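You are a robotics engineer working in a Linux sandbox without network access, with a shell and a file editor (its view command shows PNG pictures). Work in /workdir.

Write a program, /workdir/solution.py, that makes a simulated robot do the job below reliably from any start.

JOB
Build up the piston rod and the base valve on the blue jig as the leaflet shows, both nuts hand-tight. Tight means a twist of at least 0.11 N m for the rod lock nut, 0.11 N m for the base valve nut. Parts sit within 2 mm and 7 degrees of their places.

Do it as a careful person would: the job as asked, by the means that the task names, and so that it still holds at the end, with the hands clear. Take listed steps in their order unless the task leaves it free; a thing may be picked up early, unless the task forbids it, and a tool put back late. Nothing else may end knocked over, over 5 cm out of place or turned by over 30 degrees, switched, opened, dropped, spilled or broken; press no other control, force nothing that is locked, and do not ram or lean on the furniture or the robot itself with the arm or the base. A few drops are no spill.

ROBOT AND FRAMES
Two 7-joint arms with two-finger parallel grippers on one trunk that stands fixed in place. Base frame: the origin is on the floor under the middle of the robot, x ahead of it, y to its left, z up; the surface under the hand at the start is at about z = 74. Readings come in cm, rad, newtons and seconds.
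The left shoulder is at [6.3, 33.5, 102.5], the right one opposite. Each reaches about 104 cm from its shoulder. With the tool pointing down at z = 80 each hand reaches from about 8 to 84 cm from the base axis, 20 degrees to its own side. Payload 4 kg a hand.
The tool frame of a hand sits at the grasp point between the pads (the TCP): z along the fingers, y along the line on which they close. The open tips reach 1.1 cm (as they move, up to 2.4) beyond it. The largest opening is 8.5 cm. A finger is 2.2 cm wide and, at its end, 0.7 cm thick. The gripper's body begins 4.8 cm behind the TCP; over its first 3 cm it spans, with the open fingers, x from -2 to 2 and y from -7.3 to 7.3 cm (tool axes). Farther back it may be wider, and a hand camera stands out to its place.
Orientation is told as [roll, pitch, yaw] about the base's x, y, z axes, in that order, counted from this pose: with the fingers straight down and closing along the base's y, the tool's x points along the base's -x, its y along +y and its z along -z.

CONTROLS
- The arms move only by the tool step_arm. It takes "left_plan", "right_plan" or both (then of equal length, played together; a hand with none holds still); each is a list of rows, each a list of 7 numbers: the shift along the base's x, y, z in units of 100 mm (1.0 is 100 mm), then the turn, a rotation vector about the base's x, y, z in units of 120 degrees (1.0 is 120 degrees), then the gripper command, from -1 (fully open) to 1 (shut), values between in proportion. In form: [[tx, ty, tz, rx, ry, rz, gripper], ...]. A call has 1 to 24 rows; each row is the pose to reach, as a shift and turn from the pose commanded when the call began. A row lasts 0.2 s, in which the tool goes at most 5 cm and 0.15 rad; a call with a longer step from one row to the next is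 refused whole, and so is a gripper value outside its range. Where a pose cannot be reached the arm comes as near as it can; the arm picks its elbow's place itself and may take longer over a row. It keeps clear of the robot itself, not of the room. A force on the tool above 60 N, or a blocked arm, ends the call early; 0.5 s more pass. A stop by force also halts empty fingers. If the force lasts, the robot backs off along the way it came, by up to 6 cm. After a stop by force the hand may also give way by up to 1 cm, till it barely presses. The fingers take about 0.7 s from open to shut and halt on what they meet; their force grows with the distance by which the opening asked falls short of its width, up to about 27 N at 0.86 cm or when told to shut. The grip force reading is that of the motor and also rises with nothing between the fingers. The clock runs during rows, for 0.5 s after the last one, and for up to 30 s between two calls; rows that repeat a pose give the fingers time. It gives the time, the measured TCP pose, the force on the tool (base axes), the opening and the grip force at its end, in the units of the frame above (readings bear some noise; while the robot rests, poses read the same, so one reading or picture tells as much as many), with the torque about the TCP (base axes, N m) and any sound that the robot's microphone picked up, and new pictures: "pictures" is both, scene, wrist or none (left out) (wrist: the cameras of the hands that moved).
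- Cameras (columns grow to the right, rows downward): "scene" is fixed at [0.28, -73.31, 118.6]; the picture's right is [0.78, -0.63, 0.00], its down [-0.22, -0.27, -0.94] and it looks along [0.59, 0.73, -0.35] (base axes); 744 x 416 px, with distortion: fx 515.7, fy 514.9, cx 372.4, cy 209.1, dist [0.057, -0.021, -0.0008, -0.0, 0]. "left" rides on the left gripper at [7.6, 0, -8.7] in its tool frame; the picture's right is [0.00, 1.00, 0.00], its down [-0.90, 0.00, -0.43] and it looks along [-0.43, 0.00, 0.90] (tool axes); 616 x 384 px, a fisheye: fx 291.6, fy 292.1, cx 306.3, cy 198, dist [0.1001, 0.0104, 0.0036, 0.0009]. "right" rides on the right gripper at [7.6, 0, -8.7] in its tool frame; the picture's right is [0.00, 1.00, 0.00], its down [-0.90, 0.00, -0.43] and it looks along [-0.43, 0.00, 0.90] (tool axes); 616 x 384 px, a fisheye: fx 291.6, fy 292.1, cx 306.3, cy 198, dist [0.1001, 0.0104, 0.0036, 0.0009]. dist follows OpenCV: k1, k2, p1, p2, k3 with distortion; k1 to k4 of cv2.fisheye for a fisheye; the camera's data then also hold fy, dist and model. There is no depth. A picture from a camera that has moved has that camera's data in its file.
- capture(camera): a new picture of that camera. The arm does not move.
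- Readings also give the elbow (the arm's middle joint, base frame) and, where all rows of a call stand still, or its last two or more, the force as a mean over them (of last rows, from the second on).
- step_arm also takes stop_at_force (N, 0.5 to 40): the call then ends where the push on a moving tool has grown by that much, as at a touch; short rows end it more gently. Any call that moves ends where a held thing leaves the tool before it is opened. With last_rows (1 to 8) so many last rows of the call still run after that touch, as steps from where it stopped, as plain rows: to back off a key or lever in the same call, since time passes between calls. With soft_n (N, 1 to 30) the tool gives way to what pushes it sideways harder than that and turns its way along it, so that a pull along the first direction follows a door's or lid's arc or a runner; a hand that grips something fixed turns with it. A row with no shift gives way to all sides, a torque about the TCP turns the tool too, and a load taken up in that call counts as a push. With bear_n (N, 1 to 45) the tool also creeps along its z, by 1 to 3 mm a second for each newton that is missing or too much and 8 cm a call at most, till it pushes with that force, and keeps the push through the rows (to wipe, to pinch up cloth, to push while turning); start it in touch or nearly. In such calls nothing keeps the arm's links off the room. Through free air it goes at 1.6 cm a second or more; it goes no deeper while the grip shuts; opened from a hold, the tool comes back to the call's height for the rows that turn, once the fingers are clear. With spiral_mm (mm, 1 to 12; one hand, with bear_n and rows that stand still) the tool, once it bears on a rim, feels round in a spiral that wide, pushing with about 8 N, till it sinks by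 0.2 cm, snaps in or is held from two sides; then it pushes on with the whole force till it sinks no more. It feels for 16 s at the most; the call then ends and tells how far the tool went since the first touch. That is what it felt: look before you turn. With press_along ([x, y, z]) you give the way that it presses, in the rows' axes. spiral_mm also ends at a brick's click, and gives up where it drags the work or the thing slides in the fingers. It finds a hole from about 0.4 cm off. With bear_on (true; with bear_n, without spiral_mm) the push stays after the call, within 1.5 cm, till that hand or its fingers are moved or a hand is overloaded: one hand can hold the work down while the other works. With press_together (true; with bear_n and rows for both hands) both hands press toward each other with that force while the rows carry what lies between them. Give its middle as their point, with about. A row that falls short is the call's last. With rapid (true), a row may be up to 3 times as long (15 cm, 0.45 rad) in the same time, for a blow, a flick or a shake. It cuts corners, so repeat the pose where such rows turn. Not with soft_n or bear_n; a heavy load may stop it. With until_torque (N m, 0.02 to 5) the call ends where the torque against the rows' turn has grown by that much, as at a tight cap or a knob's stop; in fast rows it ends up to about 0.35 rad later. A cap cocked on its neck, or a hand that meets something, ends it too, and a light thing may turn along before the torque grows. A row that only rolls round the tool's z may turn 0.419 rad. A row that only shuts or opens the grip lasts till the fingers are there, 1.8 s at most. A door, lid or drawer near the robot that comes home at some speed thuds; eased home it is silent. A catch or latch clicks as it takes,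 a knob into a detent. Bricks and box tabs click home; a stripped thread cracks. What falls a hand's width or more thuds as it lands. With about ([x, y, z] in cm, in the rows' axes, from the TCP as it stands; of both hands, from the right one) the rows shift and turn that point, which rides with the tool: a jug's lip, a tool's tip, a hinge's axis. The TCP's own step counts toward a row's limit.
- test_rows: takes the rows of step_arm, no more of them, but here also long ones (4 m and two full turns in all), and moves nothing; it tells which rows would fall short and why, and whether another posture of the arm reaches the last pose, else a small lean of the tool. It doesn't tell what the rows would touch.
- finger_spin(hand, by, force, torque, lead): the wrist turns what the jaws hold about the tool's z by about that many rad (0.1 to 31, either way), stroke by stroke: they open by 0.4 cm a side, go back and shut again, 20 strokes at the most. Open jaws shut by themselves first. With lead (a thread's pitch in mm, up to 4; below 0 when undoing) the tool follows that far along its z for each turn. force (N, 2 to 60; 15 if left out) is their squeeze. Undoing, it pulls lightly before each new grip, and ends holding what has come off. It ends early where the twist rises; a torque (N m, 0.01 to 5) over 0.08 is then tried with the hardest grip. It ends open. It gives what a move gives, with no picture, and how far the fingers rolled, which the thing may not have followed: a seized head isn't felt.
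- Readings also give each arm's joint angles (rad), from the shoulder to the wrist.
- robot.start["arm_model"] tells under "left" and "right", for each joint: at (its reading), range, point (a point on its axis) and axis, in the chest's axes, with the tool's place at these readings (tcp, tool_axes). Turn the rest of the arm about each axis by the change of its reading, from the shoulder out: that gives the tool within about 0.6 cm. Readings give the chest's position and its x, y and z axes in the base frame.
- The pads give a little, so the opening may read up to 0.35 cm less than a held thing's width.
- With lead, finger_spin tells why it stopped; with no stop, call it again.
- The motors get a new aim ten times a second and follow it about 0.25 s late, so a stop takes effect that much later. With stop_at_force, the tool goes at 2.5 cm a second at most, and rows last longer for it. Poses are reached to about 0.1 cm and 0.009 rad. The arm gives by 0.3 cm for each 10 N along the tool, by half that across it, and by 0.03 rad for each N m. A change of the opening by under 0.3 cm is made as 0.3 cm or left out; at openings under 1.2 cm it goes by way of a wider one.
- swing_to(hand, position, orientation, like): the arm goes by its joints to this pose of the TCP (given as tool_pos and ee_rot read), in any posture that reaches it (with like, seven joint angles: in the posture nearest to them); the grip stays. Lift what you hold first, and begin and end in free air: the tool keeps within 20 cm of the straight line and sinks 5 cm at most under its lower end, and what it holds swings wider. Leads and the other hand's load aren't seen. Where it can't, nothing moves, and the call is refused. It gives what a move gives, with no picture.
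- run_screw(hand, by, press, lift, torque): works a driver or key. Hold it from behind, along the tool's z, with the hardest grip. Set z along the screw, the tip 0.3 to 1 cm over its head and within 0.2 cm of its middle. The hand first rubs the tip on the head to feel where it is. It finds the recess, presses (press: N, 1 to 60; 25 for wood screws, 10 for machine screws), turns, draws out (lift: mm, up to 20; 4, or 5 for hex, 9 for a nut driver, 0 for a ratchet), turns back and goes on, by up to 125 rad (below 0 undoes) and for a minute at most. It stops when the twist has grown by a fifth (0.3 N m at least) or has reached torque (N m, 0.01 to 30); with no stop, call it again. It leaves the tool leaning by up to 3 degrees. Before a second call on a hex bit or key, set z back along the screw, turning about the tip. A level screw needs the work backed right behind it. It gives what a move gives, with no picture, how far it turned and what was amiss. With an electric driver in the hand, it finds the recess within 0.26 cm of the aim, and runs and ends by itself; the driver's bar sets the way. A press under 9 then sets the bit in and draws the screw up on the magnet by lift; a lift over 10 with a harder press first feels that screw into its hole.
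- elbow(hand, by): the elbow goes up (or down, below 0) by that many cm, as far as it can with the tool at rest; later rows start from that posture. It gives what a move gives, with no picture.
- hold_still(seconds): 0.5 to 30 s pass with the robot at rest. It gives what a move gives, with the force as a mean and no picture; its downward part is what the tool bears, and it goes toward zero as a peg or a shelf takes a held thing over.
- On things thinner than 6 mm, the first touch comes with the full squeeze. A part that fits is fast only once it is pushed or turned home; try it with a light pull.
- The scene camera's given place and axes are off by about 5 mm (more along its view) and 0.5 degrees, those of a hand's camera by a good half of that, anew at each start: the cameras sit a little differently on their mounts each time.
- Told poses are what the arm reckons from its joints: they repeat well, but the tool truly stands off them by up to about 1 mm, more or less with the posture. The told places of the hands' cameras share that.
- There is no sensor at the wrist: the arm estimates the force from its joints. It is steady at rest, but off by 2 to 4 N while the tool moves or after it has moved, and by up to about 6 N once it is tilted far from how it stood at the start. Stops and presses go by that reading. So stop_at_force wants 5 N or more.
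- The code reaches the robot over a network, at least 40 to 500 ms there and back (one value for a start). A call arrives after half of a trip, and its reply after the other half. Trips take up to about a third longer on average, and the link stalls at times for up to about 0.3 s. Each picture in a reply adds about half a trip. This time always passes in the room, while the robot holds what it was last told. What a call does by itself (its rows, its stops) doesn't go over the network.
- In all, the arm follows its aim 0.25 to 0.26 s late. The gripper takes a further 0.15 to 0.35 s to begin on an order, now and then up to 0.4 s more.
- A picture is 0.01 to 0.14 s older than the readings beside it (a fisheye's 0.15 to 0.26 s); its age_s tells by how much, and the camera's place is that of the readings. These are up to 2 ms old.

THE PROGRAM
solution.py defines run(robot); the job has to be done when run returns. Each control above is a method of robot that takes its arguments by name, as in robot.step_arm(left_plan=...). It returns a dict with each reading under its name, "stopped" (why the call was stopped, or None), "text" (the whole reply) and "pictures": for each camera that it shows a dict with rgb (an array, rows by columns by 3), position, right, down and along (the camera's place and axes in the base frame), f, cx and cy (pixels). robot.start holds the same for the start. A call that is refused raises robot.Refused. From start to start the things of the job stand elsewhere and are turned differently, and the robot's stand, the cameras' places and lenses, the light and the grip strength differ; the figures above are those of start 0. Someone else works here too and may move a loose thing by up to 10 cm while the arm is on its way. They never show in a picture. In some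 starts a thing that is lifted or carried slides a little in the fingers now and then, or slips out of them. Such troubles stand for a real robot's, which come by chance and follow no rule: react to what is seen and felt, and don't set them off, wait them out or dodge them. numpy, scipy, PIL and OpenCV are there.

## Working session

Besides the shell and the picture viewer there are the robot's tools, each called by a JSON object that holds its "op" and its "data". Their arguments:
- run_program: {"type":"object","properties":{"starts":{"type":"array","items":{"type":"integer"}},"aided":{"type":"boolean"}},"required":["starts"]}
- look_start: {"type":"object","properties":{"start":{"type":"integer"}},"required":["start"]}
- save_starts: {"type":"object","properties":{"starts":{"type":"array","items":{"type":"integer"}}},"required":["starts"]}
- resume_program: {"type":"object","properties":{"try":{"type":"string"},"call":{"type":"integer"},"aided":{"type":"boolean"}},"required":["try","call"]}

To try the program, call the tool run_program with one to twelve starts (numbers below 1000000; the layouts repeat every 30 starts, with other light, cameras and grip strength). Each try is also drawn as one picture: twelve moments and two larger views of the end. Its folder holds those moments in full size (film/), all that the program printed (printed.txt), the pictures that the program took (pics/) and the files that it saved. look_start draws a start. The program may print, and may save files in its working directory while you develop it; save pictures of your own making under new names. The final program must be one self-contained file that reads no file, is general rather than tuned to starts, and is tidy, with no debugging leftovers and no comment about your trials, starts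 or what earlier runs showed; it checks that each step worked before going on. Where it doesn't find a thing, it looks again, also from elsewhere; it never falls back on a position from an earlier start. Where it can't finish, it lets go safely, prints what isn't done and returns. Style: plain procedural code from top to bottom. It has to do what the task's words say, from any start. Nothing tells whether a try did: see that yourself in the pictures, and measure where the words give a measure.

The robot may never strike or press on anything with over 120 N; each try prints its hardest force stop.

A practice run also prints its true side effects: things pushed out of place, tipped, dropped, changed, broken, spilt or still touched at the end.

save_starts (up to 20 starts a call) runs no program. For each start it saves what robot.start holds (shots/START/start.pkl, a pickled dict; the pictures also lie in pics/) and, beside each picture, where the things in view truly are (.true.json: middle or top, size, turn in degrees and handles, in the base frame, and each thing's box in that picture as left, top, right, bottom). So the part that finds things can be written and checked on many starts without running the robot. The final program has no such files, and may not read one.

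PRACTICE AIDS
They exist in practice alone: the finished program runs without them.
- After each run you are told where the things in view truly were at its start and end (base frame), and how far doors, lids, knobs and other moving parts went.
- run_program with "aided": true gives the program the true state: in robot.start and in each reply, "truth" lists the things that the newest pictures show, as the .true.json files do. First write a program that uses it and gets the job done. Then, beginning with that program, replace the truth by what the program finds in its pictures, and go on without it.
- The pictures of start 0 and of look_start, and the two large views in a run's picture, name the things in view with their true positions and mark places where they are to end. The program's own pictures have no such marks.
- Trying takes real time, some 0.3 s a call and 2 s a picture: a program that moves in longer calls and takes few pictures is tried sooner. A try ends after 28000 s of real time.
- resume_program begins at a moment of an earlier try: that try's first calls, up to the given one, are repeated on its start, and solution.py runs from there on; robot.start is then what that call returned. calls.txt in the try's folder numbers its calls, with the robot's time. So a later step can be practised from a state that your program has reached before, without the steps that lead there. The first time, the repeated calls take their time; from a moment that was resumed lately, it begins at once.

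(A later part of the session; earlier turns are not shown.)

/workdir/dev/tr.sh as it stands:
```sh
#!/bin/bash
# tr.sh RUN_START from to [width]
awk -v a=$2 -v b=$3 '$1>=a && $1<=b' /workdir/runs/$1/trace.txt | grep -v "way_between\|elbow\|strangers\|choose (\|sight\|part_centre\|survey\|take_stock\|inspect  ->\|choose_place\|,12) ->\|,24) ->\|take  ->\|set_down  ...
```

{"op": "run_program", "data": {"starts": [296,297,300,301,302,303,304,305,309,317,328,329], "aided": true}}

```text
start 296: the program ran to its end; ended at 2630 s after 1348 calls; force stops 0; side effects: none; picture: runs/036_start296/film.png
truly, at the start (base frame, cm): foam buffer middle [61.9, 33.5, 75.3], turned 79.0 degrees; striker cap middle [69.8, -1.6, 74.5], turned -97.0 degrees; rod seal middle [66.3, 10.6, 74.4], turned -34.0 degrees; guide bush middle [83.7, 10.7, 75.0], turned -36.0 degrees; rebound bumper middle [47.1, -11.6, 74.5], turned 129.0 degrees; top-out spring middle [73.5, 29.5, 75.3], turned -129.0 degrees; spring collar middle [39.3, 9.2, 74.4], turned 17.0 degrees; stop plate middle [60.6, -38.7, 76.1], turned -120.0 degrees; small valve disc middle [66.2, -29.0, 76.0], turned -120.0 degrees; large valve disc middle [71.0, -31.8, 76.0], turned -120.0 degrees; banded piston middle [73.6, -14.7, 74.7], turned -168.0 degrees; large valve disc middle [68.2, -36.6, 76.0], turned -120.0 degrees; small valve disc middle [63.4, -33.8, 76.0], turned -120.0 degrees; spacer sleeve middle [38.8, -22.7, 74.5], turned -112.0 degrees; valve body middle [50.6, -46.6, 74.5], turned 68.0 degrees; large valve disc middle [65.5, -41.5, 76.0], turned -120.0 degrees
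truly, at the end (base frame, cm): foam buffer middle [60.0, -2.4, 79.5], turned 51.0 degrees; striker cap middle [60.0, -2.4, 81.3], turned -41.0 degrees; rod seal middle [60.0, -2.5, 82.2], turned -83.0 degrees; guide bush middle [60.0, -2.5, 83.7], turned -60.0 degrees; rebound bumper middle [60.0, -2.5, 85.2], turned 0.0 degrees; top-out spring middle [60.0, -2.5, 86.9], turned -42.0 degrees; spring collar middle [60.0, -2.5, 88.6], turned 19.0 degrees; large valve disc middle [71.0, -31.8, 76.0], turned -120.0 degrees; banded piston middle [59.9, -2.5, 91.4], turned -37.0 degrees; valve body middle [50.6, -46.6, 74.5], turned 68.0 degrees; cone spring middle [42.2, -13.7, 74.6], turned -87.0 degrees; valve bolt middle [54.5, -7.3, 74.7], turned 71.0 degrees; base valve nut middle [51.1, -22.8, 74.5], turned 104.0 degrees
Not fitted: valve bolt, valve body, large disc, cone spring, base valve nut

start 297: the program ran to its end; ended at 2178 s after 1128 calls; force stops 0; side effects: none; picture: runs/036_start297/film.png
truly, at the start (base frame, cm): foam buffer middle [56.0, 27.8, 75.3], turned -159.0 degrees; striker cap middle [55.6, -10.6, 74.5], turned 94.0 degrees; rod seal middle [52.7, -19.7, 74.4], turned -148.0 degrees; guide bush middle [53.2, 4.3, 75.0], turned -52.0 degrees; rebound bumper middle [76.1, -1.0, 74.5], turned -11.0 degrees; top-out spring middle [79.2, -11.6, 75.3], turned 74.0 degrees; spring collar middle [66.2, 8.3, 74.4], turned -96.0 degrees; stop plate middle [71.6, -37.9, 76.1], turned -79.0 degrees; small valve disc middle [69.3, -26.9, 76.0], turned -79.0 degrees; large valve disc middle [74.8, -25.8, 76.0], turned -79.0 degrees; banded piston middle [42.1, -21.7, 74.7], turned -108.0 degrees; large valve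 disc middle [75.9, -31.3, 76.0], turned -79.0 degrees; small valve disc middle [70.5, -32.4, 76.0], turned -79.0 degrees; spacer sleeve middle [53.7, -42.6, 74.5], turned 136.0 degrees; valve body middle [73.2, -49.5, 74.5], turned -77.0 degrees; large valve disc middle [77.1, -36.8, 76.0], turned -79.0 degrees
truly, at the end (base frame, cm): foam buffer middle [65.0, -7.4, 79.5], turned 123.0 degrees; striker cap middle [65.0, -7.5, 81.3], turned 69.0 degrees; rod seal middle [65.0, -7.5, 82.2], turned -95.0 degrees; guide bush middle [65.0, -7.5, 83.7], turned -75.0 degrees; rebound bumper middle [65.0, -7.4, 85.2], turned 0.0 degrees; top-out spring middle [64.9, -7.5, 86.9], turned 86.0 degrees; spring collar middle [65.0, -7.5, 88.6], turned -106.0 degrees; stop plate middle [65.0, -7.4, 89.9], turned -16.0 degrees; large valve disc middle [65.0, -7.5, 90.6], turned -55.0 degrees; banded piston middle [65.0, -7.5, 91.4], turned -76.0 degrees; large valve disc middle [65.0, -17.5, 79.6], turned -87.0 degrees; small valve disc middle [65.0, -7.5, 92.6], turned -67.0 degrees; spacer sleeve middle [65.0, -7.5, 93.2], turned -153.0 degrees; valve body middle [65.0, -17.4, 78.9], turned -64.0 degrees; large valve disc middle [65.0, -7.5, 92.3], turned -86.0 degrees; cone spring middle [65.0, -17.5, 80.3], turned -180.0 degrees
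All parts are fitted and both nuts are tight.

start 300: the program ran to its end; ended at 1582 s after 657 calls; force stops 0; side effects: w rod spring is still touched; picture: runs/036_start300/film.png
truly, at the start (base frame, cm): foam buffer middle [70.5, 10.7, 75.3], turned 53.0 degrees; striker cap middle [56.3, 27.4, 74.5], turned 1.0 degrees; rod seal middle [47.4, 29.1, 74.4], turned 149.0 degrees; guide bush middle [49.7, 15.7, 75.0], turned -166.0 degrees; rebound bumper middle [48.7, 0.0, 74.5], turned 120.0 degrees; top-out spring middle [73.3, -8.8, 75.3], turned -150.0 degrees; spring collar middle [74.1, 19.4, 74.4], turned 91.0 degrees; stop plate middle [65.6, -28.8, 76.1], turned -86.0 degrees; small valve disc middle [64.9, -17.6, 76.0], turned -86.0 degrees; large valve disc middle [70.5, -17.3, 76.0], turned -86.0 degrees; banded piston middle [51.7, -25.6, 74.7], turned -132.0 degrees; large valve disc middle [70.8, -22.9, 76.0], turned -86.0 degrees; small valve disc middle [65.3, -23.2, 76.0], turned -86.0 degrees; spacer sleeve middle [55.2, -15.2, 74.5], turned 101.0 degrees; valve body middle [43.4, -32.6, 74.5], turned -36.0 degrees; large valve disc middle [71.2, -28.4, 76.0], turned -86.0 degrees
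truly, at the end (base frame, cm): foam buffer middle [60.0, 7.5, 79.5], turned 90.0 degrees; striker cap middle [60.0, 7.5, 81.3], turned -3.0 degrees; rod seal middle [60.0, 7.5, 82.2], turned 53.0 degrees; guide bush middle [60.0, 7.5, 83.7], turned 140.0 degrees; rebound bumper middle [60.0, 7.5, 85.2], turned 150.0 degrees; top-out spring middle [17.0, -7.2, 74.4], turned 180.0 degrees; spring collar middle [74.1, 19.4, 74.4], turned 91.0 degrees; stop plate middle [65.6, -28.8, 76.1], turned -86.0 degrees; small valve disc middle [64.9, -17.6, 76.0], turned -86.0 degrees; large valve disc middle [70.5, -17.3, 76.0], turned -86.0 degrees; banded piston middle [51.7, -25.6, 74.7], turned -132.0 degrees; large valve disc middle [70.8, -22.9, 76.0], turned -86.0 degrees; small valve disc middle [65.3, -23.2, 76.0], turned -86.0 degrees; spacer sleeve middle [55.2, -15.2, 74.5], turned 101.0 degrees; valve body middle [43.4, -32.6, 74.5], turned -36.0 degrees; large valve disc middle [71.2, -28.4, 76.0], turned -86.0 degrees
Not fitted: top-out spring, spring collar, stop plate, small disc, large disc, banded piston, large disc, small disc, spacer sleeve, rod lock nut, valve bolt, valve body, large disc, cone spring, base valve nut

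start 301: the program ran to its end; ended at 1557 s after 764 calls; force stops 0; side effects: none; picture: runs/036_start301/film.png
truly, at the start (base frame, cm): foam buffer middle [53.7, 16.3, 75.3], turned -178.0 degrees; striker cap middle [69.1, 5.4, 74.5], turned -122.0 degrees; rod seal middle [46.0, -0.7, 74.4], turned 19.0 degrees; guide bush middle [45.7, 23.2, 75.0], turned 108.0 degrees; rebound bumper middle [36.4, -4.3, 74.5], turned -50.0 degrees; top-out spring middle [84.2, 12.0, 75.3], turned 169.0 degrees; spring collar middle [76.3, 13.8, 74.4], turned -9.0 degrees; stop plate middle [66.8, -40.1, 76.1], turned -78.0 degrees; small valve disc middle [64.5, -29.1, 76.0], turned -78.0 degrees; large valve disc middle [70.0, -28.0, 76.0], turned -78.0 degrees; banded piston middle [40.1, -32.8, 74.7], turned -122.0 degrees; large valve disc middle [71.1, -33.4, 76.0], turned -78.0 degrees; small valve disc middle [65.6, -34.6, 76.0], turned -78.0 degrees; spacer sleeve middle [55.0, -18.9, 74.5], turned -78.0 degrees; valve body middle [49.6, -17.4, 74.5], turned 163.0 degrees; large valve disc middle [72.3, -38.9, 76.0], turned -78.0 degrees
truly, at the end (base frame, cm): foam buffer middle [65.0, -7.5, 79.5], turned 150.0 degrees; striker cap middle [65.0, -7.5, 81.3], turned -134.0 degrees; rod seal middle [65.0, -7.5, 82.2], turned -91.0 degrees; guide bush middle [65.0, -7.5, 83.7], turned 155.0 degrees; rebound bumper middle [65.0, -7.4, 85.2], turned -73.0 degrees; top-out spring middle [65.0, -7.4, 87.0], turned 150.0 degrees; stop plate middle [66.8, -40.1, 76.1], turned -78.0 degrees; small valve disc middle [64.5, -29.1, 76.0], turned -78.0 degrees; large valve disc middle [70.0, -28.0, 76.0], turned -78.0 degrees; banded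 piston middle [40.1, -32.8, 74.7], turned -122.0 degrees; large valve disc middle [71.1, -33.4, 76.0], turned -78.0 degrees; small valve disc middle [65.6, -34.6, 76.0], turned -78.0 degrees; spacer sleeve middle [55.0, -18.9, 74.5], turned -78.0 degrees; valve body middle [49.6, -17.4, 74.5], turned 163.0 degrees; large valve disc middle [72.3, -38.9, 76.0], turned -78.0 degrees; cone spring middle [76.1, -15.8, 74.6], turned -106.0 degrees
Not fitted: spring collar, stop plate, small disc, large disc, banded piston, large disc, small disc, spacer sleeve, rod lock nut, valve bolt, valve body, large disc, cone spring, base valve nut

start 302: the program ran to its end; ended at 1240 s after 598 calls; force stops 0; side effects: none; picture: runs/036_start302/film.png
truly, at the start (base frame, cm): foam buffer middle [59.0, 7.9, 75.3], turned -158.0 degrees; striker cap middle [52.0, -0.7, 74.5], turned 99.0 degrees; rod seal middle [73.5, 13.7, 74.4], turned 48.0 degrees; guide bush middle [50.5, 16.6, 75.0], turned -27.0 degrees; rebound bumper middle [57.9, 13.5, 74.5], turned 106.0 degrees; top-out spring middle [92.8, 8.1, 75.3], turned -95.0 degrees; spring collar middle [74.1, -7.8, 74.4], turned -157.0 degrees; stop plate middle [70.6, -34.4, 76.1], turned -80.0 degrees; small valve disc middle [68.6, -23.4, 76.0], turned -80.0 degrees; large valve disc middle [74.1, -22.4, 76.0], turned -80.0 degrees; banded piston middle [67.4, -44.7, 74.7], turned -58.0 degrees; large valve disc middle [75.1, -27.9, 76.0], turned -80.0 degrees; small valve disc middle [69.6, -28.9, 76.0], turned -80.0 degrees; spacer sleeve middle [56.3, -33.3, 74.5], turned 12.0 degrees; valve body middle [59.7, -21.8, 74.5], turned 66.0 degrees; large valve disc middle [76.1, -33.4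, 76.0], turned -80.0 degrees
truly, at the end (base frame, cm): foam buffer middle [65.0, -2.5, 79.5], turned -114.0 degrees; striker cap middle [65.0, -2.5, 81.3], turned -45.0 degrees; rod seal middle [65.0, -2.5, 82.2], turned 29.0 degrees; guide bush middle [65.0, -2.5, 83.7], turned -76.0 degrees; rebound bumper middle [65.0, -2.5, 85.2], turned 115.0 degrees; top-out spring middle [92.6, 11.5, 75.1], turned -46.0 degrees; spring collar middle [74.1, -7.8, 74.4], turned -157.0 degrees; stop plate middle [70.6, -34.4, 76.1], turned -80.0 degrees; small valve disc middle [68.6, -23.4, 76.0], turned -80.0 degrees; large valve disc middle [74.1, -22.4, 76.0], turned -80.0 degrees; banded piston middle [67.4, -44.7, 74.7], turned -58.0 degrees; large valve disc middle [75.1, -27.9, 76.0], turned -80.0 degrees; small valve disc middle [69.6, -28.9, 76.0], turned -80.0 degrees; spacer sleeve middle [56.3, -33.3, 74.5], turned 12.0 degrees; valve body middle [59.7, -21.8, 74.5], turned 66.0 degrees; large valve disc middle [76.1, -33.4, 76.0], turned -80.0 degrees
Not fitted: top-out spring, spring collar, stop plate, small disc, large disc, banded piston, large disc, small disc, spacer sleeve, rod lock nut, valve bolt, valve body, large disc, cone spring, base valve nut

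start 303: the program ran to its end; ended at 4392 s after 1919 calls; force stops 0; side effects: none; picture: runs/036_start303/film.png
truly, at the start (base frame, cm): foam buffer middle [85.7, 29.5, 75.3], turned -110.0 degrees; striker cap middle [71.4, 14.8, 74.5], turned 173.0 degrees; rod seal middle [48.1, -7.6, 74.4], turned 124.0 degrees; guide bush middle [32.5, 3.0, 75.0], turned -125.0 degrees; rebound bumper middle [54.6, 11.9, 74.5], turned 8.0 degrees; top-out spring middle [81.9, 21.2, 75.3], turned -145.0 degrees; spring collar middle [58.8, 21.7, 74.4], turned -142.0 degrees; stop plate middle [61.1, -38.2, 76.1], turned -114.0 degrees; small valve disc middle [65.7, -28.0, 76.0], turned -114.0 degrees; large valve disc middle [70.8, -30.2, 76.0], turned -114.0 degrees; banded piston middle [50.6, -22.0, 74.7], turned -35.0 degrees; large valve disc middle [68.5, -35.4, 76.0], turned -114.0 degrees; small valve disc middle [63.4, -33.1, 76.0], turned -114.0 degrees; spacer sleeve middle [33.5, -26.1, 74.5], turned -108.0 degrees; valve body middle [68.9, -17.7, 74.5], turned -177.0 degrees; large valve disc middle [66.3, -40.5, 76.0], turned -114.0 degrees
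truly, at the end (base frame, cm): 
Not fitted: base valve nut

start 304: the program ran to its end; ended at 1693 s after 810 calls; force stops 0; side effects: none; picture: runs/036_start304/film.png
truly, at the start (base frame, cm): foam buffer middle [63.3, 37.9, 75.3], turned 13.0 degrees; striker cap middle [64.7, 30.7, 74.5], turned -54.0 degrees; rod seal middle [55.7, 38.1, 74.4], turned -154.0 degrees; guide bush middle [67.3, 50.0, 75.0], turned -91.0 degrees; rebound bumper middle [73.4, 28.7, 74.5], turned -15.0 degrees; top-out spring middle [73.6, 10.0, 75.3], turned 48.0 degrees; spring collar middle [48.8, 26.1, 74.4], turned -55.0 degrees; stop plate middle [63.3, -18.8, 76.1], turned -95.0 degrees; small valve disc middle [64.2, -7.6, 76.0], turned -95.0 degrees; large valve disc middle [69.8, -8.1, 76.0], turned -95.0 degrees; banded piston middle [48.8, -1.2, 74.7], turned -87.0 degrees; large valve disc middle [69.3, -13.7, 76.0], turned -95.0 degrees; small valve disc middle [63.8, -13.2, 76.0], turned -95.0 degrees; spacer sleeve middle [41.7, -6.6, 74.5], turned 176.0 degrees; valve body middle [66.2, -0.7, 74.5], turned 180.0 degrees; large valve disc middle [68.9, -19.3, 76.0], turned -95.0 degrees
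truly, at the end (base frame, cm): foam buffer middle [60.0, 17.5, 79.5], turned -20.0 degrees; striker cap middle [60.0, 17.5, 81.3], turned -66.0 degrees; rod seal middle [60.0, 17.5, 82.2], turned -149.0 degrees; guide bush middle [60.0, 17.5, 83.7], turned -127.0 degrees; rebound bumper middle [60.0, 17.4, 85.2], turned -117.0 degrees; top-out spring middle [59.9, 17.5, 86.9], turned 81.0 degrees; spring collar middle [60.0, 17.5, 88.6], turned -65.0 degrees; stop plate middle [62.0, -15.2, 75.0], turned -91.0 degrees; small valve disc middle [64.2, -7.6, 76.0], turned -95.0 degrees; large valve disc middle [69.8, -8.1, 76.0], turned -95.0 degrees; banded piston middle [48.8, -1.2, 74.7], turned -87.0 degrees; large valve disc middle [69.3, -13.7, 76.0], turned -95.0 degrees; small valve disc middle [63.8, -13.2, 76.0], turned -95.0 degrees; spacer sleeve middle [41.7, -6.6, 74.5], turned 176.0 degrees; valve body middle [66.2, -0.7, 74.5], turned 180.0 degrees; large valve disc middle [68.9, -19.3, 76.0], turned -95.0 degrees
Not fitted: stop plate, small disc, large disc, banded piston, large disc, small disc, spacer sleeve, rod lock nut, valve bolt, valve body, large disc, cone spring, base valve nut

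start 305: the program ran to its end; ended at 3179 s after 1501 calls; force stops 0; side effects: none; picture: runs/036_start305/film.png
truly, at the start (base frame, cm): foam buffer middle [69.0, 29.2, 75.3], turned 107.0 degrees; striker cap middle [50.5, 25.4, 74.5], turned -90.0 degrees; rod seal middle [54.6, 6.7, 74.4], turned 84.0 degrees; guide bush middle [52.5, 12.9, 75.0], turned -8.0 degrees; rebound bumper middle [75.4, 10.7, 74.5], turned 80.0 degrees; top-out spring middle [40.0, 1.8, 75.3], turned 19.0 degrees; spring collar middle [71.1, -3.5, 74.4], turned -79.0 degrees; stop plate middle [58.0, -39.5, 76.1], turned -85.0 degrees; small valve disc middle [56.9, -28.3, 76.0], turned -85.0 degrees; large valve disc middle [62.5, -27.8, 76.0], turned -85.0 degrees; banded piston middle [69.3, 7.3, 74.7], turned -124.0 degrees; large valve disc middle [63.0, -33.4, 76.0], turned -85.0 degrees; small valve disc middle [57.4, -33.9, 76.0], turned -85.0 degrees; spacer sleeve middle [71.9, -20.1, 74.5], turned 94.0 degrees; valve body middle [45.9, -43.1, 74.5], turned -97.0 degrees; large valve disc middle [63.5, -39.0, 76.0], turned -85.0 degrees
truly, at the end (base frame, cm): foam buffer middle [60.0, -2.4, 79.5], turned 60.0 degrees; striker cap middle [60.0, -2.5, 81.3], turned -106.0 degrees; rod seal middle [60.0, -2.5, 82.2], turned -60.0 degrees; guide bush middle [60.0, -2.5, 83.7], turned 45.0 degrees; rebound bumper middle [60.1, -2.5, 85.2], turned 63.0 degrees; top-out spring middle [60.1, -2.5, 86.9], turned 45.0 degrees; spring collar middle [60.0, -2.4, 88.6], turned -132.0 degrees; stop plate middle [60.0, -2.4, 89.9], turned -74.0 degrees; large valve disc middle [60.0, -12.5, 79.6], turned -58.0 degrees; banded piston middle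 [60.0, -2.5, 91.4], turned -85.0 degrees; large valve disc middle [60.0, -2.5, 92.3], turned -53.0 degrees; small valve disc middle [60.0, -2.5, 92.6], turned -71.0 degrees; spacer sleeve middle [59.9, -2.5, 93.2], turned 104.0 degrees; valve body middle [60.0, -12.5, 78.9], turned -58.0 degrees; cone spring middle [60.1, -12.4, 80.3], turned -168.0 degrees; valve bolt middle [60.0, -12.5, 79.7], turned 146.0 degrees
All parts are fitted and both nuts are tight.

start 309: the program ran to its end; ended at 1751 s after 763 calls; force stops 0; side effects: w rod spring on the floor; picture: runs/036_start309/film.png
truly, at the start (base frame, cm): foam buffer middle [54.3, 14.9, 75.3], turned -133.0 degrees; striker cap middle [72.2, 4.4, 74.5], turned -10.0 degrees; rod seal middle [77.4, 24.3, 74.4], turned 67.0 degrees; guide bush middle [86.6, 31.1, 75.0], turned 40.0 degrees; rebound bumper middle [71.5, 17.5, 74.5], turned 18.0 degrees; top-out spring middle [57.6, 7.3, 75.3], turned -45.0 degrees; spring collar middle [55.3, 0.9, 74.4], turned -163.0 degrees; stop plate middle [63.5, -28.9, 76.1], turned -105.0 degrees; small valve disc middle [66.5, -18.1, 76.0], turned -105.0 degrees; large valve disc middle [71.9, -19.6, 76.0], turned -105.0 degrees; banded piston middle [56.7, -23.8, 74.7], turned 10.0 degrees; large valve disc middle [70.4, -25.0, 76.0], turned -105.0 degrees; small valve disc middle [65.0, -23.5, 76.0], turned -105.0 degrees; spacer sleeve middle [76.4, -9.3, 74.5], turned -82.0 degrees; valve body middle [61.7, -40.5, 74.5], turned 163.0 degrees; large valve disc middle [68.9, -30.4, 76.0], turned -105.0 degrees
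truly, at the end (base frame, cm): foam buffer middle [65.0, 2.5, 79.5], turned 30.0 degrees; striker cap middle [65.0, 2.5, 81.3], turned -142.0 degrees; rod seal middle [65.0, 2.5, 82.2], turned 55.0 degrees; guide bush middle [65.0, 2.5, 83.7], turned 12.0 degrees; rebound bumper middle [65.0, 2.5, 85.2], turned 118.0 degrees; spring collar middle [55.3, 0.8, 74.4], turned -161.0 degrees; stop plate middle [63.5, -28.9, 76.1], turned -105.0 degrees; small valve disc middle [66.5, -18.1, 76.0], turned -105.0 degrees; large valve disc middle [71.9, -19.6, 76.0], turned -105.0 degrees; banded piston middle [56.7, -23.8, 74.7], turned 10.0 degrees; large valve disc middle [70.4, -25.0, 76.0], turned -105.0 degrees; small valve disc middle [65.0, -23.5, 76.0], turned -105.0 degrees; spacer sleeve middle [76.4, -9.3, 74.5], turned -82.0 degrees; valve body middle [61.7, -40.5, 74.5], turned 163.0 degrees; large valve disc middle [68.9, -30.4, 76.0], turned -105.0 degrees; cone spring middle [74.6, -42.8, 74.6], turned -160.0 degrees
Not fitted: top-out spring, spring collar, stop plate, small disc, large disc, banded piston, large disc, small disc, spacer sleeve, rod lock nut, valve bolt, valve body, large disc, cone spring, base valve nut

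start 317: the program ran to its end; ended at 2056 s after 961 calls; force stops 0; side effects: none; picture: runs/036_start317/film.png
truly, at the start (base frame, cm): foam buffer middle [58.1, 20.1, 75.3], turned 65.0 degrees; striker cap middle [55.2, 33.6, 74.5], turned -74.0 degrees; rod seal middle [48.3, 23.1, 74.4], turned -119.0 degrees; guide bush middle [67.8, 16.1, 75.0], turned 12.0 degrees; rebound bumper middle [42.6, 21.2, 74.5], turned -61.0 degrees; top-out spring middle [74.9, 5.9, 75.3], turned 171.0 degrees; spring collar middle [69.0, 32.0, 74.4], turned 71.0 degrees; stop plate middle [67.0, -24.0, 76.1], turned -62.0 degrees; small valve disc middle [61.8, -14.1, 76.0], turned -62.0 degrees; large valve disc middle [66.7, -11.4, 76.0], turned -62.0 degrees; banded piston middle [46.4, 15.6, 74.7], turned 34.0 degrees; large valve disc middle [69.4, -16.4, 76.0], turned -62.0 degrees; small valve disc middle [64.4, -19.0, 76.0], turned -62.0 degrees; spacer sleeve middle [46.2, -24.1, 74.5], turned -33.0 degrees; valve body middle [42.1, -2.1, 74.5], turned -125.0 degrees; large valve disc middle [72.0, -21.3, 76.0], turned -62.0 degrees
truly, at the end (base frame, cm): foam buffer middle [60.0, 7.6, 79.5], turned 90.0 degrees; striker cap middle [60.0, 7.6, 81.3], turned -116.0 degrees; rod seal middle [60.0, 7.5, 82.2], turned -180.0 degrees; guide bush middle [60.0, 7.5, 83.7], turned 13.0 degrees; rebound bumper middle [60.0, 7.5, 85.2], turned -66.0 degrees; top-out spring middle [60.0, 7.5, 86.9], turned 147.0 degrees; spring collar middle [60.0, 7.5, 88.6], turned -83.0 degrees; stop plate middle [60.0, 7.5, 89.9], turned -23.0 degrees; small valve disc middle [57.9, 67.5, 75.0], turned 89.0 degrees; large valve disc middle [53.1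, -3.2, 74.1], turned -33.0 degrees; banded piston middle [60.0, 7.5, 91.4], turned 105.0 degrees; spacer sleeve middle [46.2, -24.1, 74.5], turned -33.0 degrees; valve body middle [42.1, -2.1, 74.5], turned -125.0 degrees; large valve disc middle [60.0, 7.5, 92.3], turned -31.0 degrees; cone spring middle [65.7, 0.1, 74.6], turned -180.0 degrees; valve bolt middle [69.8, 2.5, 76.1], turned -129.0 degrees
Not fitted: small disc, spacer sleeve, rod lock nut, valve bolt, valve body, large disc, cone spring, base valve nut

start 328: the program ran to its end; ended at 2097 s after 964 calls; force stops 0; side effects: w rod piston is still touched; picture: runs/036_start328/film.png
truly, at the start (base frame, cm): foam buffer middle [44.1, 16.0, 75.3], turned 28.0 degrees; striker cap middle [77.7, 33.4, 74.5], turned -118.0 degrees; rod seal middle [71.4, 26.1, 74.4], turned 44.0 degrees; guide bush middle [72.0, 45.7, 75.0], turned -26.0 degrees; rebound bumper middle [71.8, 17.8, 74.5], turned -14.0 degrees; top-out spring middle [67.9, 7.6, 75.3], turned 127.0 degrees; spring collar middle [37.9, 35.4, 74.4], turned -115.0 degrees; stop plate middle [59.7, -20.2, 76.1], turned -89.0 degrees; small valve disc middle [59.4, -9.0, 76.0], turned -89.0 degrees; large valve disc middle [65.0, -8.9, 76.0], turned -89.0 degrees; banded piston middle [57.5, -30.3, 74.7], turned -58.0 degrees; large valve disc middle [65.1, -14.5, 76.0], turned -89.0 degrees; small valve disc middle [59.5, -14.6, 76.0], turned -89.0 degrees; spacer sleeve middle [50.4, -2.1, 74.5], turned -143.0 degrees; valve body middle [63.8, -0.8, 74.5], turned 177.0 degrees; large valve disc middle [65.3, -20.1, 76.0], turned -89.0 degrees
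truly, at the end (base frame, cm): foam buffer middle [60.0, 17.5, 79.5], turned -7.0 degrees; striker cap middle [60.0, 17.5, 81.3], turned -114.0 degrees; rod seal middle [60.0, 17.5, 82.2], turned -84.0 degrees; guide bush middle [60.0, 17.5, 83.7], turned -106.0 degrees; rebound bumper middle [60.0, 17.6, 85.2], turned -12.0 degrees; top-out spring middle [60.0, 17.4, 86.9], turned 169.0 degrees; spring collar middle [60.0, 17.5, 88.6], turned -133.0 degrees; stop plate middle [60.0, 17.5, 90.0], turned -33.0 degrees; small valve disc middle [59.4, -9.0, 76.0], turned -89.0 degrees; large valve disc middle [65.0, -8.9, 76.0], turned -89.0 degrees; banded piston middle [17.0, 13.0, 75.2], turned 0.0 degrees; large valve disc middle [65.1, -14.5, 76.0], turned -89.0 degrees; spacer sleeve middle [50.4, -2.1, 74.5], turned -143.0 degrees; valve body middle [63.8, -0.8, 74.5], turned 177.0 degrees; large valve disc middle [60.0, 17.5, 90.6], turned -65.0 degrees; cone spring middle [51.1, 9.2, 74.6], turned 16.0 degrees
Not fitted: banded piston, large disc, small disc, spacer sleeve, rod lock nut, valve bolt, valve body, large disc, cone spring, base valve nut

start 329: the program ran to its end; ended at 3245 s after 1520 calls; force stops 0; side effects: none; picture: runs/036_start329/film.png
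truly, at the start (base frame, cm): foam buffer middle [45.3, 25.9, 75.3], turned 18.0 degrees; striker cap middle [45.8, -3.4, 74.5], turned -92.0 degrees; rod seal middle [56.6, 14.4, 74.4], turned -166.0 degrees; guide bush middle [71.0, -5.7, 75.0], turned 66.0 degrees; rebound bumper middle [49.4, 13.0, 74.5], turned -172.0 degrees; top-out spring middle [39.8, -3.6, 75.3], turned -25.0 degrees; spring collar middle [64.9, 30.2, 74.4], turned -106.0 degrees; stop plate middle [66.4, -33.0, 76.1], turned -68.0 degrees; small valve disc middle [62.2, -22.6, 76.0], turned -68.0 degrees; large valve disc middle [67.4, -20.5, 76.0], turned -68.0 degrees; banded piston middle [48.9, -40.2, 74.7], turned -2.0 degrees; large valve disc middle [69.5, -25.7, 76.0], turned -68.0 degrees; small valve disc middle [64.3, -27.8, 76.0], turned -68.0 degrees; spacer sleeve middle [45.9, -9.5, 74.5], turned -89.0 degrees; valve body middle [49.3, -17.4, 74.5], turned 45.0 degrees; large valve disc middle [71.6, -30.9, 76.0], turned -68.0 degrees
truly, at the end (base frame, cm): foam buffer middle [60.0, -2.4, 79.5], turned -146.0 degrees; striker cap middle [60.0, -2.5, 81.3], turned 103.0 degrees; rod seal middle [60.0, -2.5, 82.2], turned -136.0 degrees; guide bush middle [60.0, -2.5, 83.7], turned 45.0 degrees; rebound bumper middle [60.0, -2.4, 85.2], turned 162.0 degrees; top-out spring middle [60.0, -2.5, 86.9], turned -45.0 degrees; spring collar middle [60.0, -2.5, 88.6], turned -135.0 degrees; stop plate middle [60.0, -2.5, 89.9], turned -63.0 degrees; large valve disc middle [60.0, -2.5, 90.6], turned -48.0 degrees; banded piston middle [60.0, -2.4, 91.4], turned 26.0 degrees; valve body middle [60.0, -12.5, 78.9], turned -20.0 degrees; large valve disc middle [60.0, -12.4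, 79.6], turned -67.0 degrees; cone spring middle [60.1, -12.4, 80.3], turned 63.0 degrees; valve bolt middle [60.0, -12.5, 79.7], turned -34.0 degrees; base valve nut middle [60.0, -12.5, 81.4], turned 108.0 degrees
All parts are fitted and both nuts are tight.
```

```bash
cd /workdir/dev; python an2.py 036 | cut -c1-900
```

```text
296 cap@83 DROPo22 S | bush@157 DROPc13 S I(54,8,4) | bumper@235 SLIP S m! I(42,-4,4) | spring@317 DROPc7 S I(79,25,0) | piston@478 SLIP g! I(74,-15,0) DROPc21 S I(75,-4,4) | small@593 DROPo22 S I(46,-1,180) | nut@696 DROPc23 S I(56,10,7) | bolt@905 DROPc6 S I(54,-9,99) T g! I(54,-9,99) T! S I(54,-9,99) T! S I- S I- S S I(57,-12,102) T g! I- S S I- S I- S I- FAIL
297 buffer@48 DROPc23 S I(43,-18,46) T d I(34,-0,4) | seal@186 DROPc7 S I(53,-18,0) | bush@265 DROPc7 S I(51,6,2) | plate@425 DROPc7 S I(56,-20,180) | nut@623 DROPc23 S I(61,-5,96) T d I(50,8,6) | nut@962 DROPo9
300 buffer@52 DROPc20 S I(72,6,4) | cap@140 DROPc22 S I(54,5,162) T d I(42,-8,5) | spring@316 DROPc24 S S S S I- S S I- S S I- S S I- FAIL
301 cap@79 DROPc12 S I(61,4,6) | seal@157 DROPc23 S I(48,-8,0) | bush@236 DROPc24 S I(52,-11,180) T d I(50,0,115) T d I(42,8,2) | collar@420 DROPc23 S S S S I- S S I- S S I- S S I- FAIL
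302 cap@83 DROPc23 S I(55,0,177) T d I(44,5,5) | spring@262 DROPc6 S S S S I- S S I- S S I- S S I- FAIL
303 cap@83 DROPc23 S m! I(40,-4,180) T d I(45,6,2) | bush@215 DROPc18 S I(45,-5,2) | bumper@303 g! I(60,11,0) DROPc15 S I(50,-0,2) | plate@455 DROPc7 S I(58,-33,180) | small@617 DROPc7 S I(52,-16,3) g! I(54,-16,8) | nut@742 d DROPc7 S I- S I- S I- S I- S I- S I- S I(61,9,95) T d I(54,16,6) | bolt@1228 I(43,-1,1) DROPc6 S I(47,-6,0) | body@1341 DROPo9 S I(67,-21,0) | large@1433 DROPc7 S I(58,-28,1) g! I(59,-28,1) | spring@1531 g! I(43,-16,0) g! I(43,-16,0) | nut@1628 on! d on! d on! d on! d DROPc7 S I(50,-22,0) on! d on! d on! d on! d on! d FAIL
304 buffer@52 DROPc21 S I(48,35,180) T d I(38,20,85) T d I(38,4,6) | cap@193 DROPc7 S I(52,28,4) | bumper@321 DROPc7 S I(60,27,3) | collar@423 I(49,26,0) | plate@460 DROPc7 S I- S S S I- S S I- S S I- S S I- FAIL
305 seal@115 DROPc6 S I(56,9,0) T d I(62,20,88) T d I(54,28,0) T d I(61,34,0) | bush@267 DROPc18 S I(52,-2,4) | bumper@348 DROPc7 S I(64,9,96) T d I(46,-8,4) | large@541 SLIP S | piston@600 DROPc7 S I(54,9,179) | small@697 DROPc10 S I(54,-3,8) g! I(55,-4,6) d | nut@826 DROPc7 S I(42,7,6) | bolt@1038 DROPc7 S I(64,-46,1) | body@1133 DROPc11 S I(48,-19,0) | large@1214 I(53,-11,179) | spring@1248 DROPc8 S I(59,-19,0)
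309 buffer@52 DROPc23 S I(29,2,88) T d I(34,-8,6) | cap@172 d DROPc23 S I(51,4,178) T d m! I(44,-6,6) | bumper@336 DROPc24 S I(35,5,4) | spring@413 DROPo22 S I- S S S I- S S I- S S I- S S I- FAIL
317 cap@81 g! I- S I(63,31,4) | collar@289 SLIP S I(61,22,0) | small@390 DROPc23 S | large@453 DROPc7 S | piston@520 DROPc22 S I(53,9,2) | small@620 I(57,-2,3) SLIP g! I- S S I- S I- S S I- S S I- S S I- FAIL
328 buffer@52 DROPc7 S I- S I(50,21,5) | cap@177 DROPc7 S I(54,27,5) | seal@262 DROPc23 S I(56,50,91) T d I(46,52,0) | bush@365 DROPc16 S I(55,29,4) | plate@519 DROPc21 S I(53,5,0) | piston@636 DROPc24 S S S S S S I- S S I- S S I- FAIL
329 buffer@52 DROPc24 S I(51,4,87) T d I(38,8,4) | cap@163 DROPo22 S I(48,4,177) T d I(48,23,4) | seal@280 m! | bush@324 DROPc7 S I(73,-14,6) | small@491 DROPc15 S | small@616 I(50,-15,5) g! I(50,-14,6) | sleeve@671 DROPc15 S S I- S S I(53,-8,90) T d I(42,-0,90) T d I(34,-8,0) | nut@891 DROPc6 S I(49,-2,6) | large@1163 DROPc10 S I(52,-15,2) | spring@1238 DROPc10 S I(53,-17,108) T d I(46,-8,0)
```

```bash
cd /workdir/dev; ./tr.sh 036_start303 1531 1700 230 | grep -v "holds\|carry" | head -70
```

```text
1531 3531.9 put_on -> True
1531 3531.9 fit -> True
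1531 3531.9 >fit ((cone spring,bolt,5.70))
1536 3544.1 >take (<cone spring [ 43. -15.99] right t0 0/30 >)
1540 3552.5 face_share (view,cone spring,[ 42.94 -15.94],74.00) -> 1.00
1540 3552.5 >grasp (<cone spring [ 42.94 -15.94] right t0 0/30 >,[ 42.94 -15.94 81.94 0. 0. ],[ 42.94 -15.94 76.61 0. 0. ])
1542 3557.9 >wedge (right,[ 42.94 -15.94 76.61 0. 0. ])
1543 3558.9 lower right want [ 42.94 -15.94 76.96 0. 0. ] at [ 42.99 -15.94 76.96 -0.02 -0.17] F [-3.0, -0.4, -1.6] w 1.93 g 0.1 
1544 3560.0 lower right want [ 42.94 -15.94 76.91 0. 0. ] at [ 43. -15.94 76.95 -0.02 -0.11] F [-3.1, -0.3, -1.0] w 1.93 g 0.2 
1545 3561.1 lower right want [ 42.94 -15.94 76.86 0. 0. ] at [ 42.84 -15.91 76.86 0.09 0.29] F [-0.1, -0.2, 0.4] w 1.93 g 0.0 
1546 3562.1 lower right want [ 42.94 -15.94 76.81 0. 0. ] at [ 42.87 -15.91 76.85 -0.02 0.29] F [-0.1, -0.3, 0.4] w 1.93 g 0.0 
1547 3563.1 lower right want [ 42.94 -15.94 76.76 0. 0. ] at [ 42.97 -15.94 76.77 -0.02 0.29] F [-0.4, -0.9, 0.8] w 1.93 g 0.3 
1548 3564.1 lower right want [ 42.94 -15.94 76.71 0. 0. ] at [ 42.92 -15.93 76.72 0.03 -0.06] F [-1.1, -0.9, 0.7] w 1.96 g 0.7 
1549 3565.1 lower right want [ 42.94 -15.94 76.66 0. 0. ] at [ 42.93 -15.95 76.7 0.03 -0.06] F [-0.9, -0.8, 0.9] w 1.96 g 1.0 
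1550 3566.2 lower right want [ 42.94 -15.94 76.61 0. 0. ] at [ 42.93 -15.95 76.66 0.03 -0.06] F [-1.1, -0.9, 1.9] w 2.0 g 1.0 
1551 3567.2 lower right want [ 42.94 -15.94 76.56 0. 0. ] at [ 42.92 -15.93 76.64 0.03 -0.06] F [-1.4, -0.7, 2.1] w 2.0 g 1.7 
1551 3567.2 wedge -> None
1554 3571.9 grasp -> False
1555 3574.5 >inspect (<cone spring [ 42.94 -15.94] foot 74.0 lean None to 0>)
1568 3610.0 fit_outline (,cone spring,[ 42.94 -15.94],(([ 51.29 -27.01],1.05,74.85),([59.99 -2.48],3.00,78.20),([59.99 -2.48],2.00,94.50),([ 60.01 -12.48],1.90,81.65)),0.54) -> ([ 43.01 -15.9 ],-60.47,0.01)
1568 3610.0 truth 
1568 3610.0 >take (<cone spring [ 43.01 -15.9 ] right t0 40/30 >)
1572 3627.5 >grasp (<cone spring [ 42.93 -15.93] right t0 40/30 >,[ 42.93 -15.93 81.94 40. 0. ],[ 42.93 -15.93 76.61 40. 0. ])
1574 3633.0 >wedge (right,[ 42.93 -15.93 76.61 40. 0. ])
1575 3634.2 lower right want [ 42.93 -15.93 76.96 40. 0. ] at [ 42.94 -15.96 76.96 39.8 0.23] F [-0.3, -0.2, -2.5] w 1.84 g 0.1 
1576 3635.2 lower right want [ 42.93 -15.93 76.91 40. 0. ] at [ 42.96 -15.97 76.91 40.2 0. ] F [0.0, -1.0, -0.9] w 1.88 g 0.0 
1577 3636.3 lower right want [ 42.93 -15.93 76.86 40. 0. ] at [ 42.95 -15.97 76.92 40.2 0. ] F [-0.1, -1.1, -0.8] w 1.88 g 0.1 
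1578 3637.3 lower right want [ 42.93 -15.93 76.81 40. 0. ] at [ 42.96 -15.95 76.83 40.2 0. ] F [-0.3, 0.1, 0.0] w 1.88 g 0.3 
1579 3638.4 lower right want [ 42.93 -15.93 76.76 40. 0. ] at [ 42.95 -15.96 76.82 40.2 0. ] F [-0.2, 0.2, -0.1] w 1.88 g 0.3 
1580 3639.6 lower right want [ 42.93 -15.93 76.71 40. 0. ] at [ 42.91 -15.86 76.72 40.2 0. ] F [-0.8, -0.1, -0.4] w 1.93 g 1.1 
1580 3639.6 wedge -> None
1583 3644.3 grasp -> False
1584 3646.9 >inspect (<cone spring [ 42.93 -15.93] foot 74.0 lean None to -60>)
1597 3680.9 fit_outline (,cone spring,[ 42.93 -15.93],(([ 51.29 -27.01],1.05,74.85),([59.99 -2.48],3.00,78.20),([59.99 -2.48],2.00,94.50),([ 60.01 -12.48],1.90,81.65)),0.54) -> ([ 42.9 -15.82],11.58,0.05)
1597 3680.9 truth 
1597 3680.9 >take (<cone spring [ 42.9 -15.82] right t0 70/30 >)
1601 3697.9 >grasp (<cone spring [ 42.83 -15.86] right t0 70/30 >,[ 42.83 -15.86 81.94 70. 0. ],[ 42.83 -15.86 76.61 70. 0. ])
1603 3703.3 >wedge (right,[ 42.83 -15.86 76.61 70. 0. ])
1604 3704.6 lower right want [ 42.83 -15.86 76.96 70. 0. ] at [ 42.92 -15.85 76.97 70.39 -0.11] F [-0.8, 0.7, -0.3] w 1.84 g 0.0 
1605 3705.6 lower right want [ 42.83 -15.86 76.91 70. 0. ] at [ 42.8 -15.81 76.93 70.28 -0.11] F [-0.8, 0.9, -0.9] w 1.88 g 0.0 
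1606 3706.7 lower right want [ 42.83 -15.86 76.86 70. 0. ] at [ 42.81 -15.84 76.82 69.82 -0.11] F [-1.0, 0.9, -1.2] w 1.88 g 0.1 
1607 3707.7 lower right want [ 42.83 -15.86 76.81 70. 0. ] at [ 42.82 -15.84 76.81 69.82 -0.11] F [-1.1, 1.2, -1.2] w 1.88 g 0.0 
1608 3708.7 lower right want [ 42.83 -15.86 76.76 70. 0. ] at [ 42.85 -15.83 76.77 69.82 0. ] F [-0.8, 1.8, -0.2] w 1.88 g 0.1 
1609 3709.7 lower right want [ 42.83 -15.86 76.71 70. 0. ] at [ 42.76 -15.89 76.73 70.28 0.29] F [-0.8, 1.8, -0.2] w 1.88 g 0.4 
1610 3710.8 lower right want [ 42.83 -15.86 76.66 70. 0. ] at [ 42.9 -15.87 76.66 70.28 0.29] F [-2.0, 0.8, 1.1] w 1.93 g 1.0 
1611 3711.8 lower right want [ 42.83 -15.86 76.61 70. 0. ] at [ 42.9 -15.88 76.65 70.22 0.29] F [-2.0, 1.3, 0.9] w 1.93 g 1.0 
1612 3712.8 lower right want [ 42.83 -15.86 76.56 70. 0. ] at [ 42.79 -15.87 76.61 69.76 -0.11] F [-0.9, 1.4, 2.6] w 1.96 g 1.9 
1612 3712.8 wedge -> None
1615 3717.6 grasp -> True
1615 3717.6 >put_on (<cone spring [ 42.83 -15.86] right t0 70/30 >,(cone spring,bolt,5.70))
1618 3723.0 offset_in_hand (<cone spring [ 42.83 -15.86] right t0 70/30 >) -> [-0.02 0.04]
1619 3725.3 >thread_on (<cone spring [ 42.83 -15.86] right t0 70/30 >,(cone spring,bolt,5.70))
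1622 3731.0 ease_past (<cone spring [ 42.83 -15.86] right t0 70/30 >,81.65,79.95,False) -> True
1623 3732.4 thread_on -> True
1627 3738.8 face_share (view,cone spring,[ 59.94 -12.54],79.70) -> 1.00
1628 3741.0 put_on -> True
1628 3741.0 fit -> True
1628 3741.0 >fit ((base valve nut,bolt,6.90))
1633 3750.4 >take (<base valve nut [ 51.29 -27.01] right t0 10/0 >)
1637 3758.0 face_share (view,base valve nut,[ 51.25 -27.02],74.00) -> 1.00
1637 3758.0 corner_heading (view,(51.25,-27.02,74.70),0.92) -> 19.00
1638 3760.5 >take (<base valve nut [ 51.25 -27.02] right t0 19/0 >)
1641 3765.5 face_share (view,base valve nut,[ 51.25 -27.04],74.00) -> 1.00
1641 3765.5 >grasp (<base valve nut [ 51.25 -27.04] right t0 19/0 >,[ 51.25 -27.04 81.94 19. 0. ],[ 51.25 -27.04 76.59 19. 0. ])
1647 3778.4 grasp -> True
1647 3778.4 >put_on (<base valve nut [ 51.25 -27.04] right t0 19/0 >,(base valve nut,bolt,6.90))
1649 3782.0 offset_in_hand (<base valve nut [ 51.25 -27.04] right t0 19/0 >) -> [0. 0.05]
1650 3784.0 >screw_on (<base valve nut [ 51.25 -27.04] right t0 19/0 >,(base valve nut,bolt,6.90))
1652 3789.6 screw_on -> False
1654 3792.2 >set_down (<base valve nut [ 51.25 -27.04] right t0 19/0 >)
```

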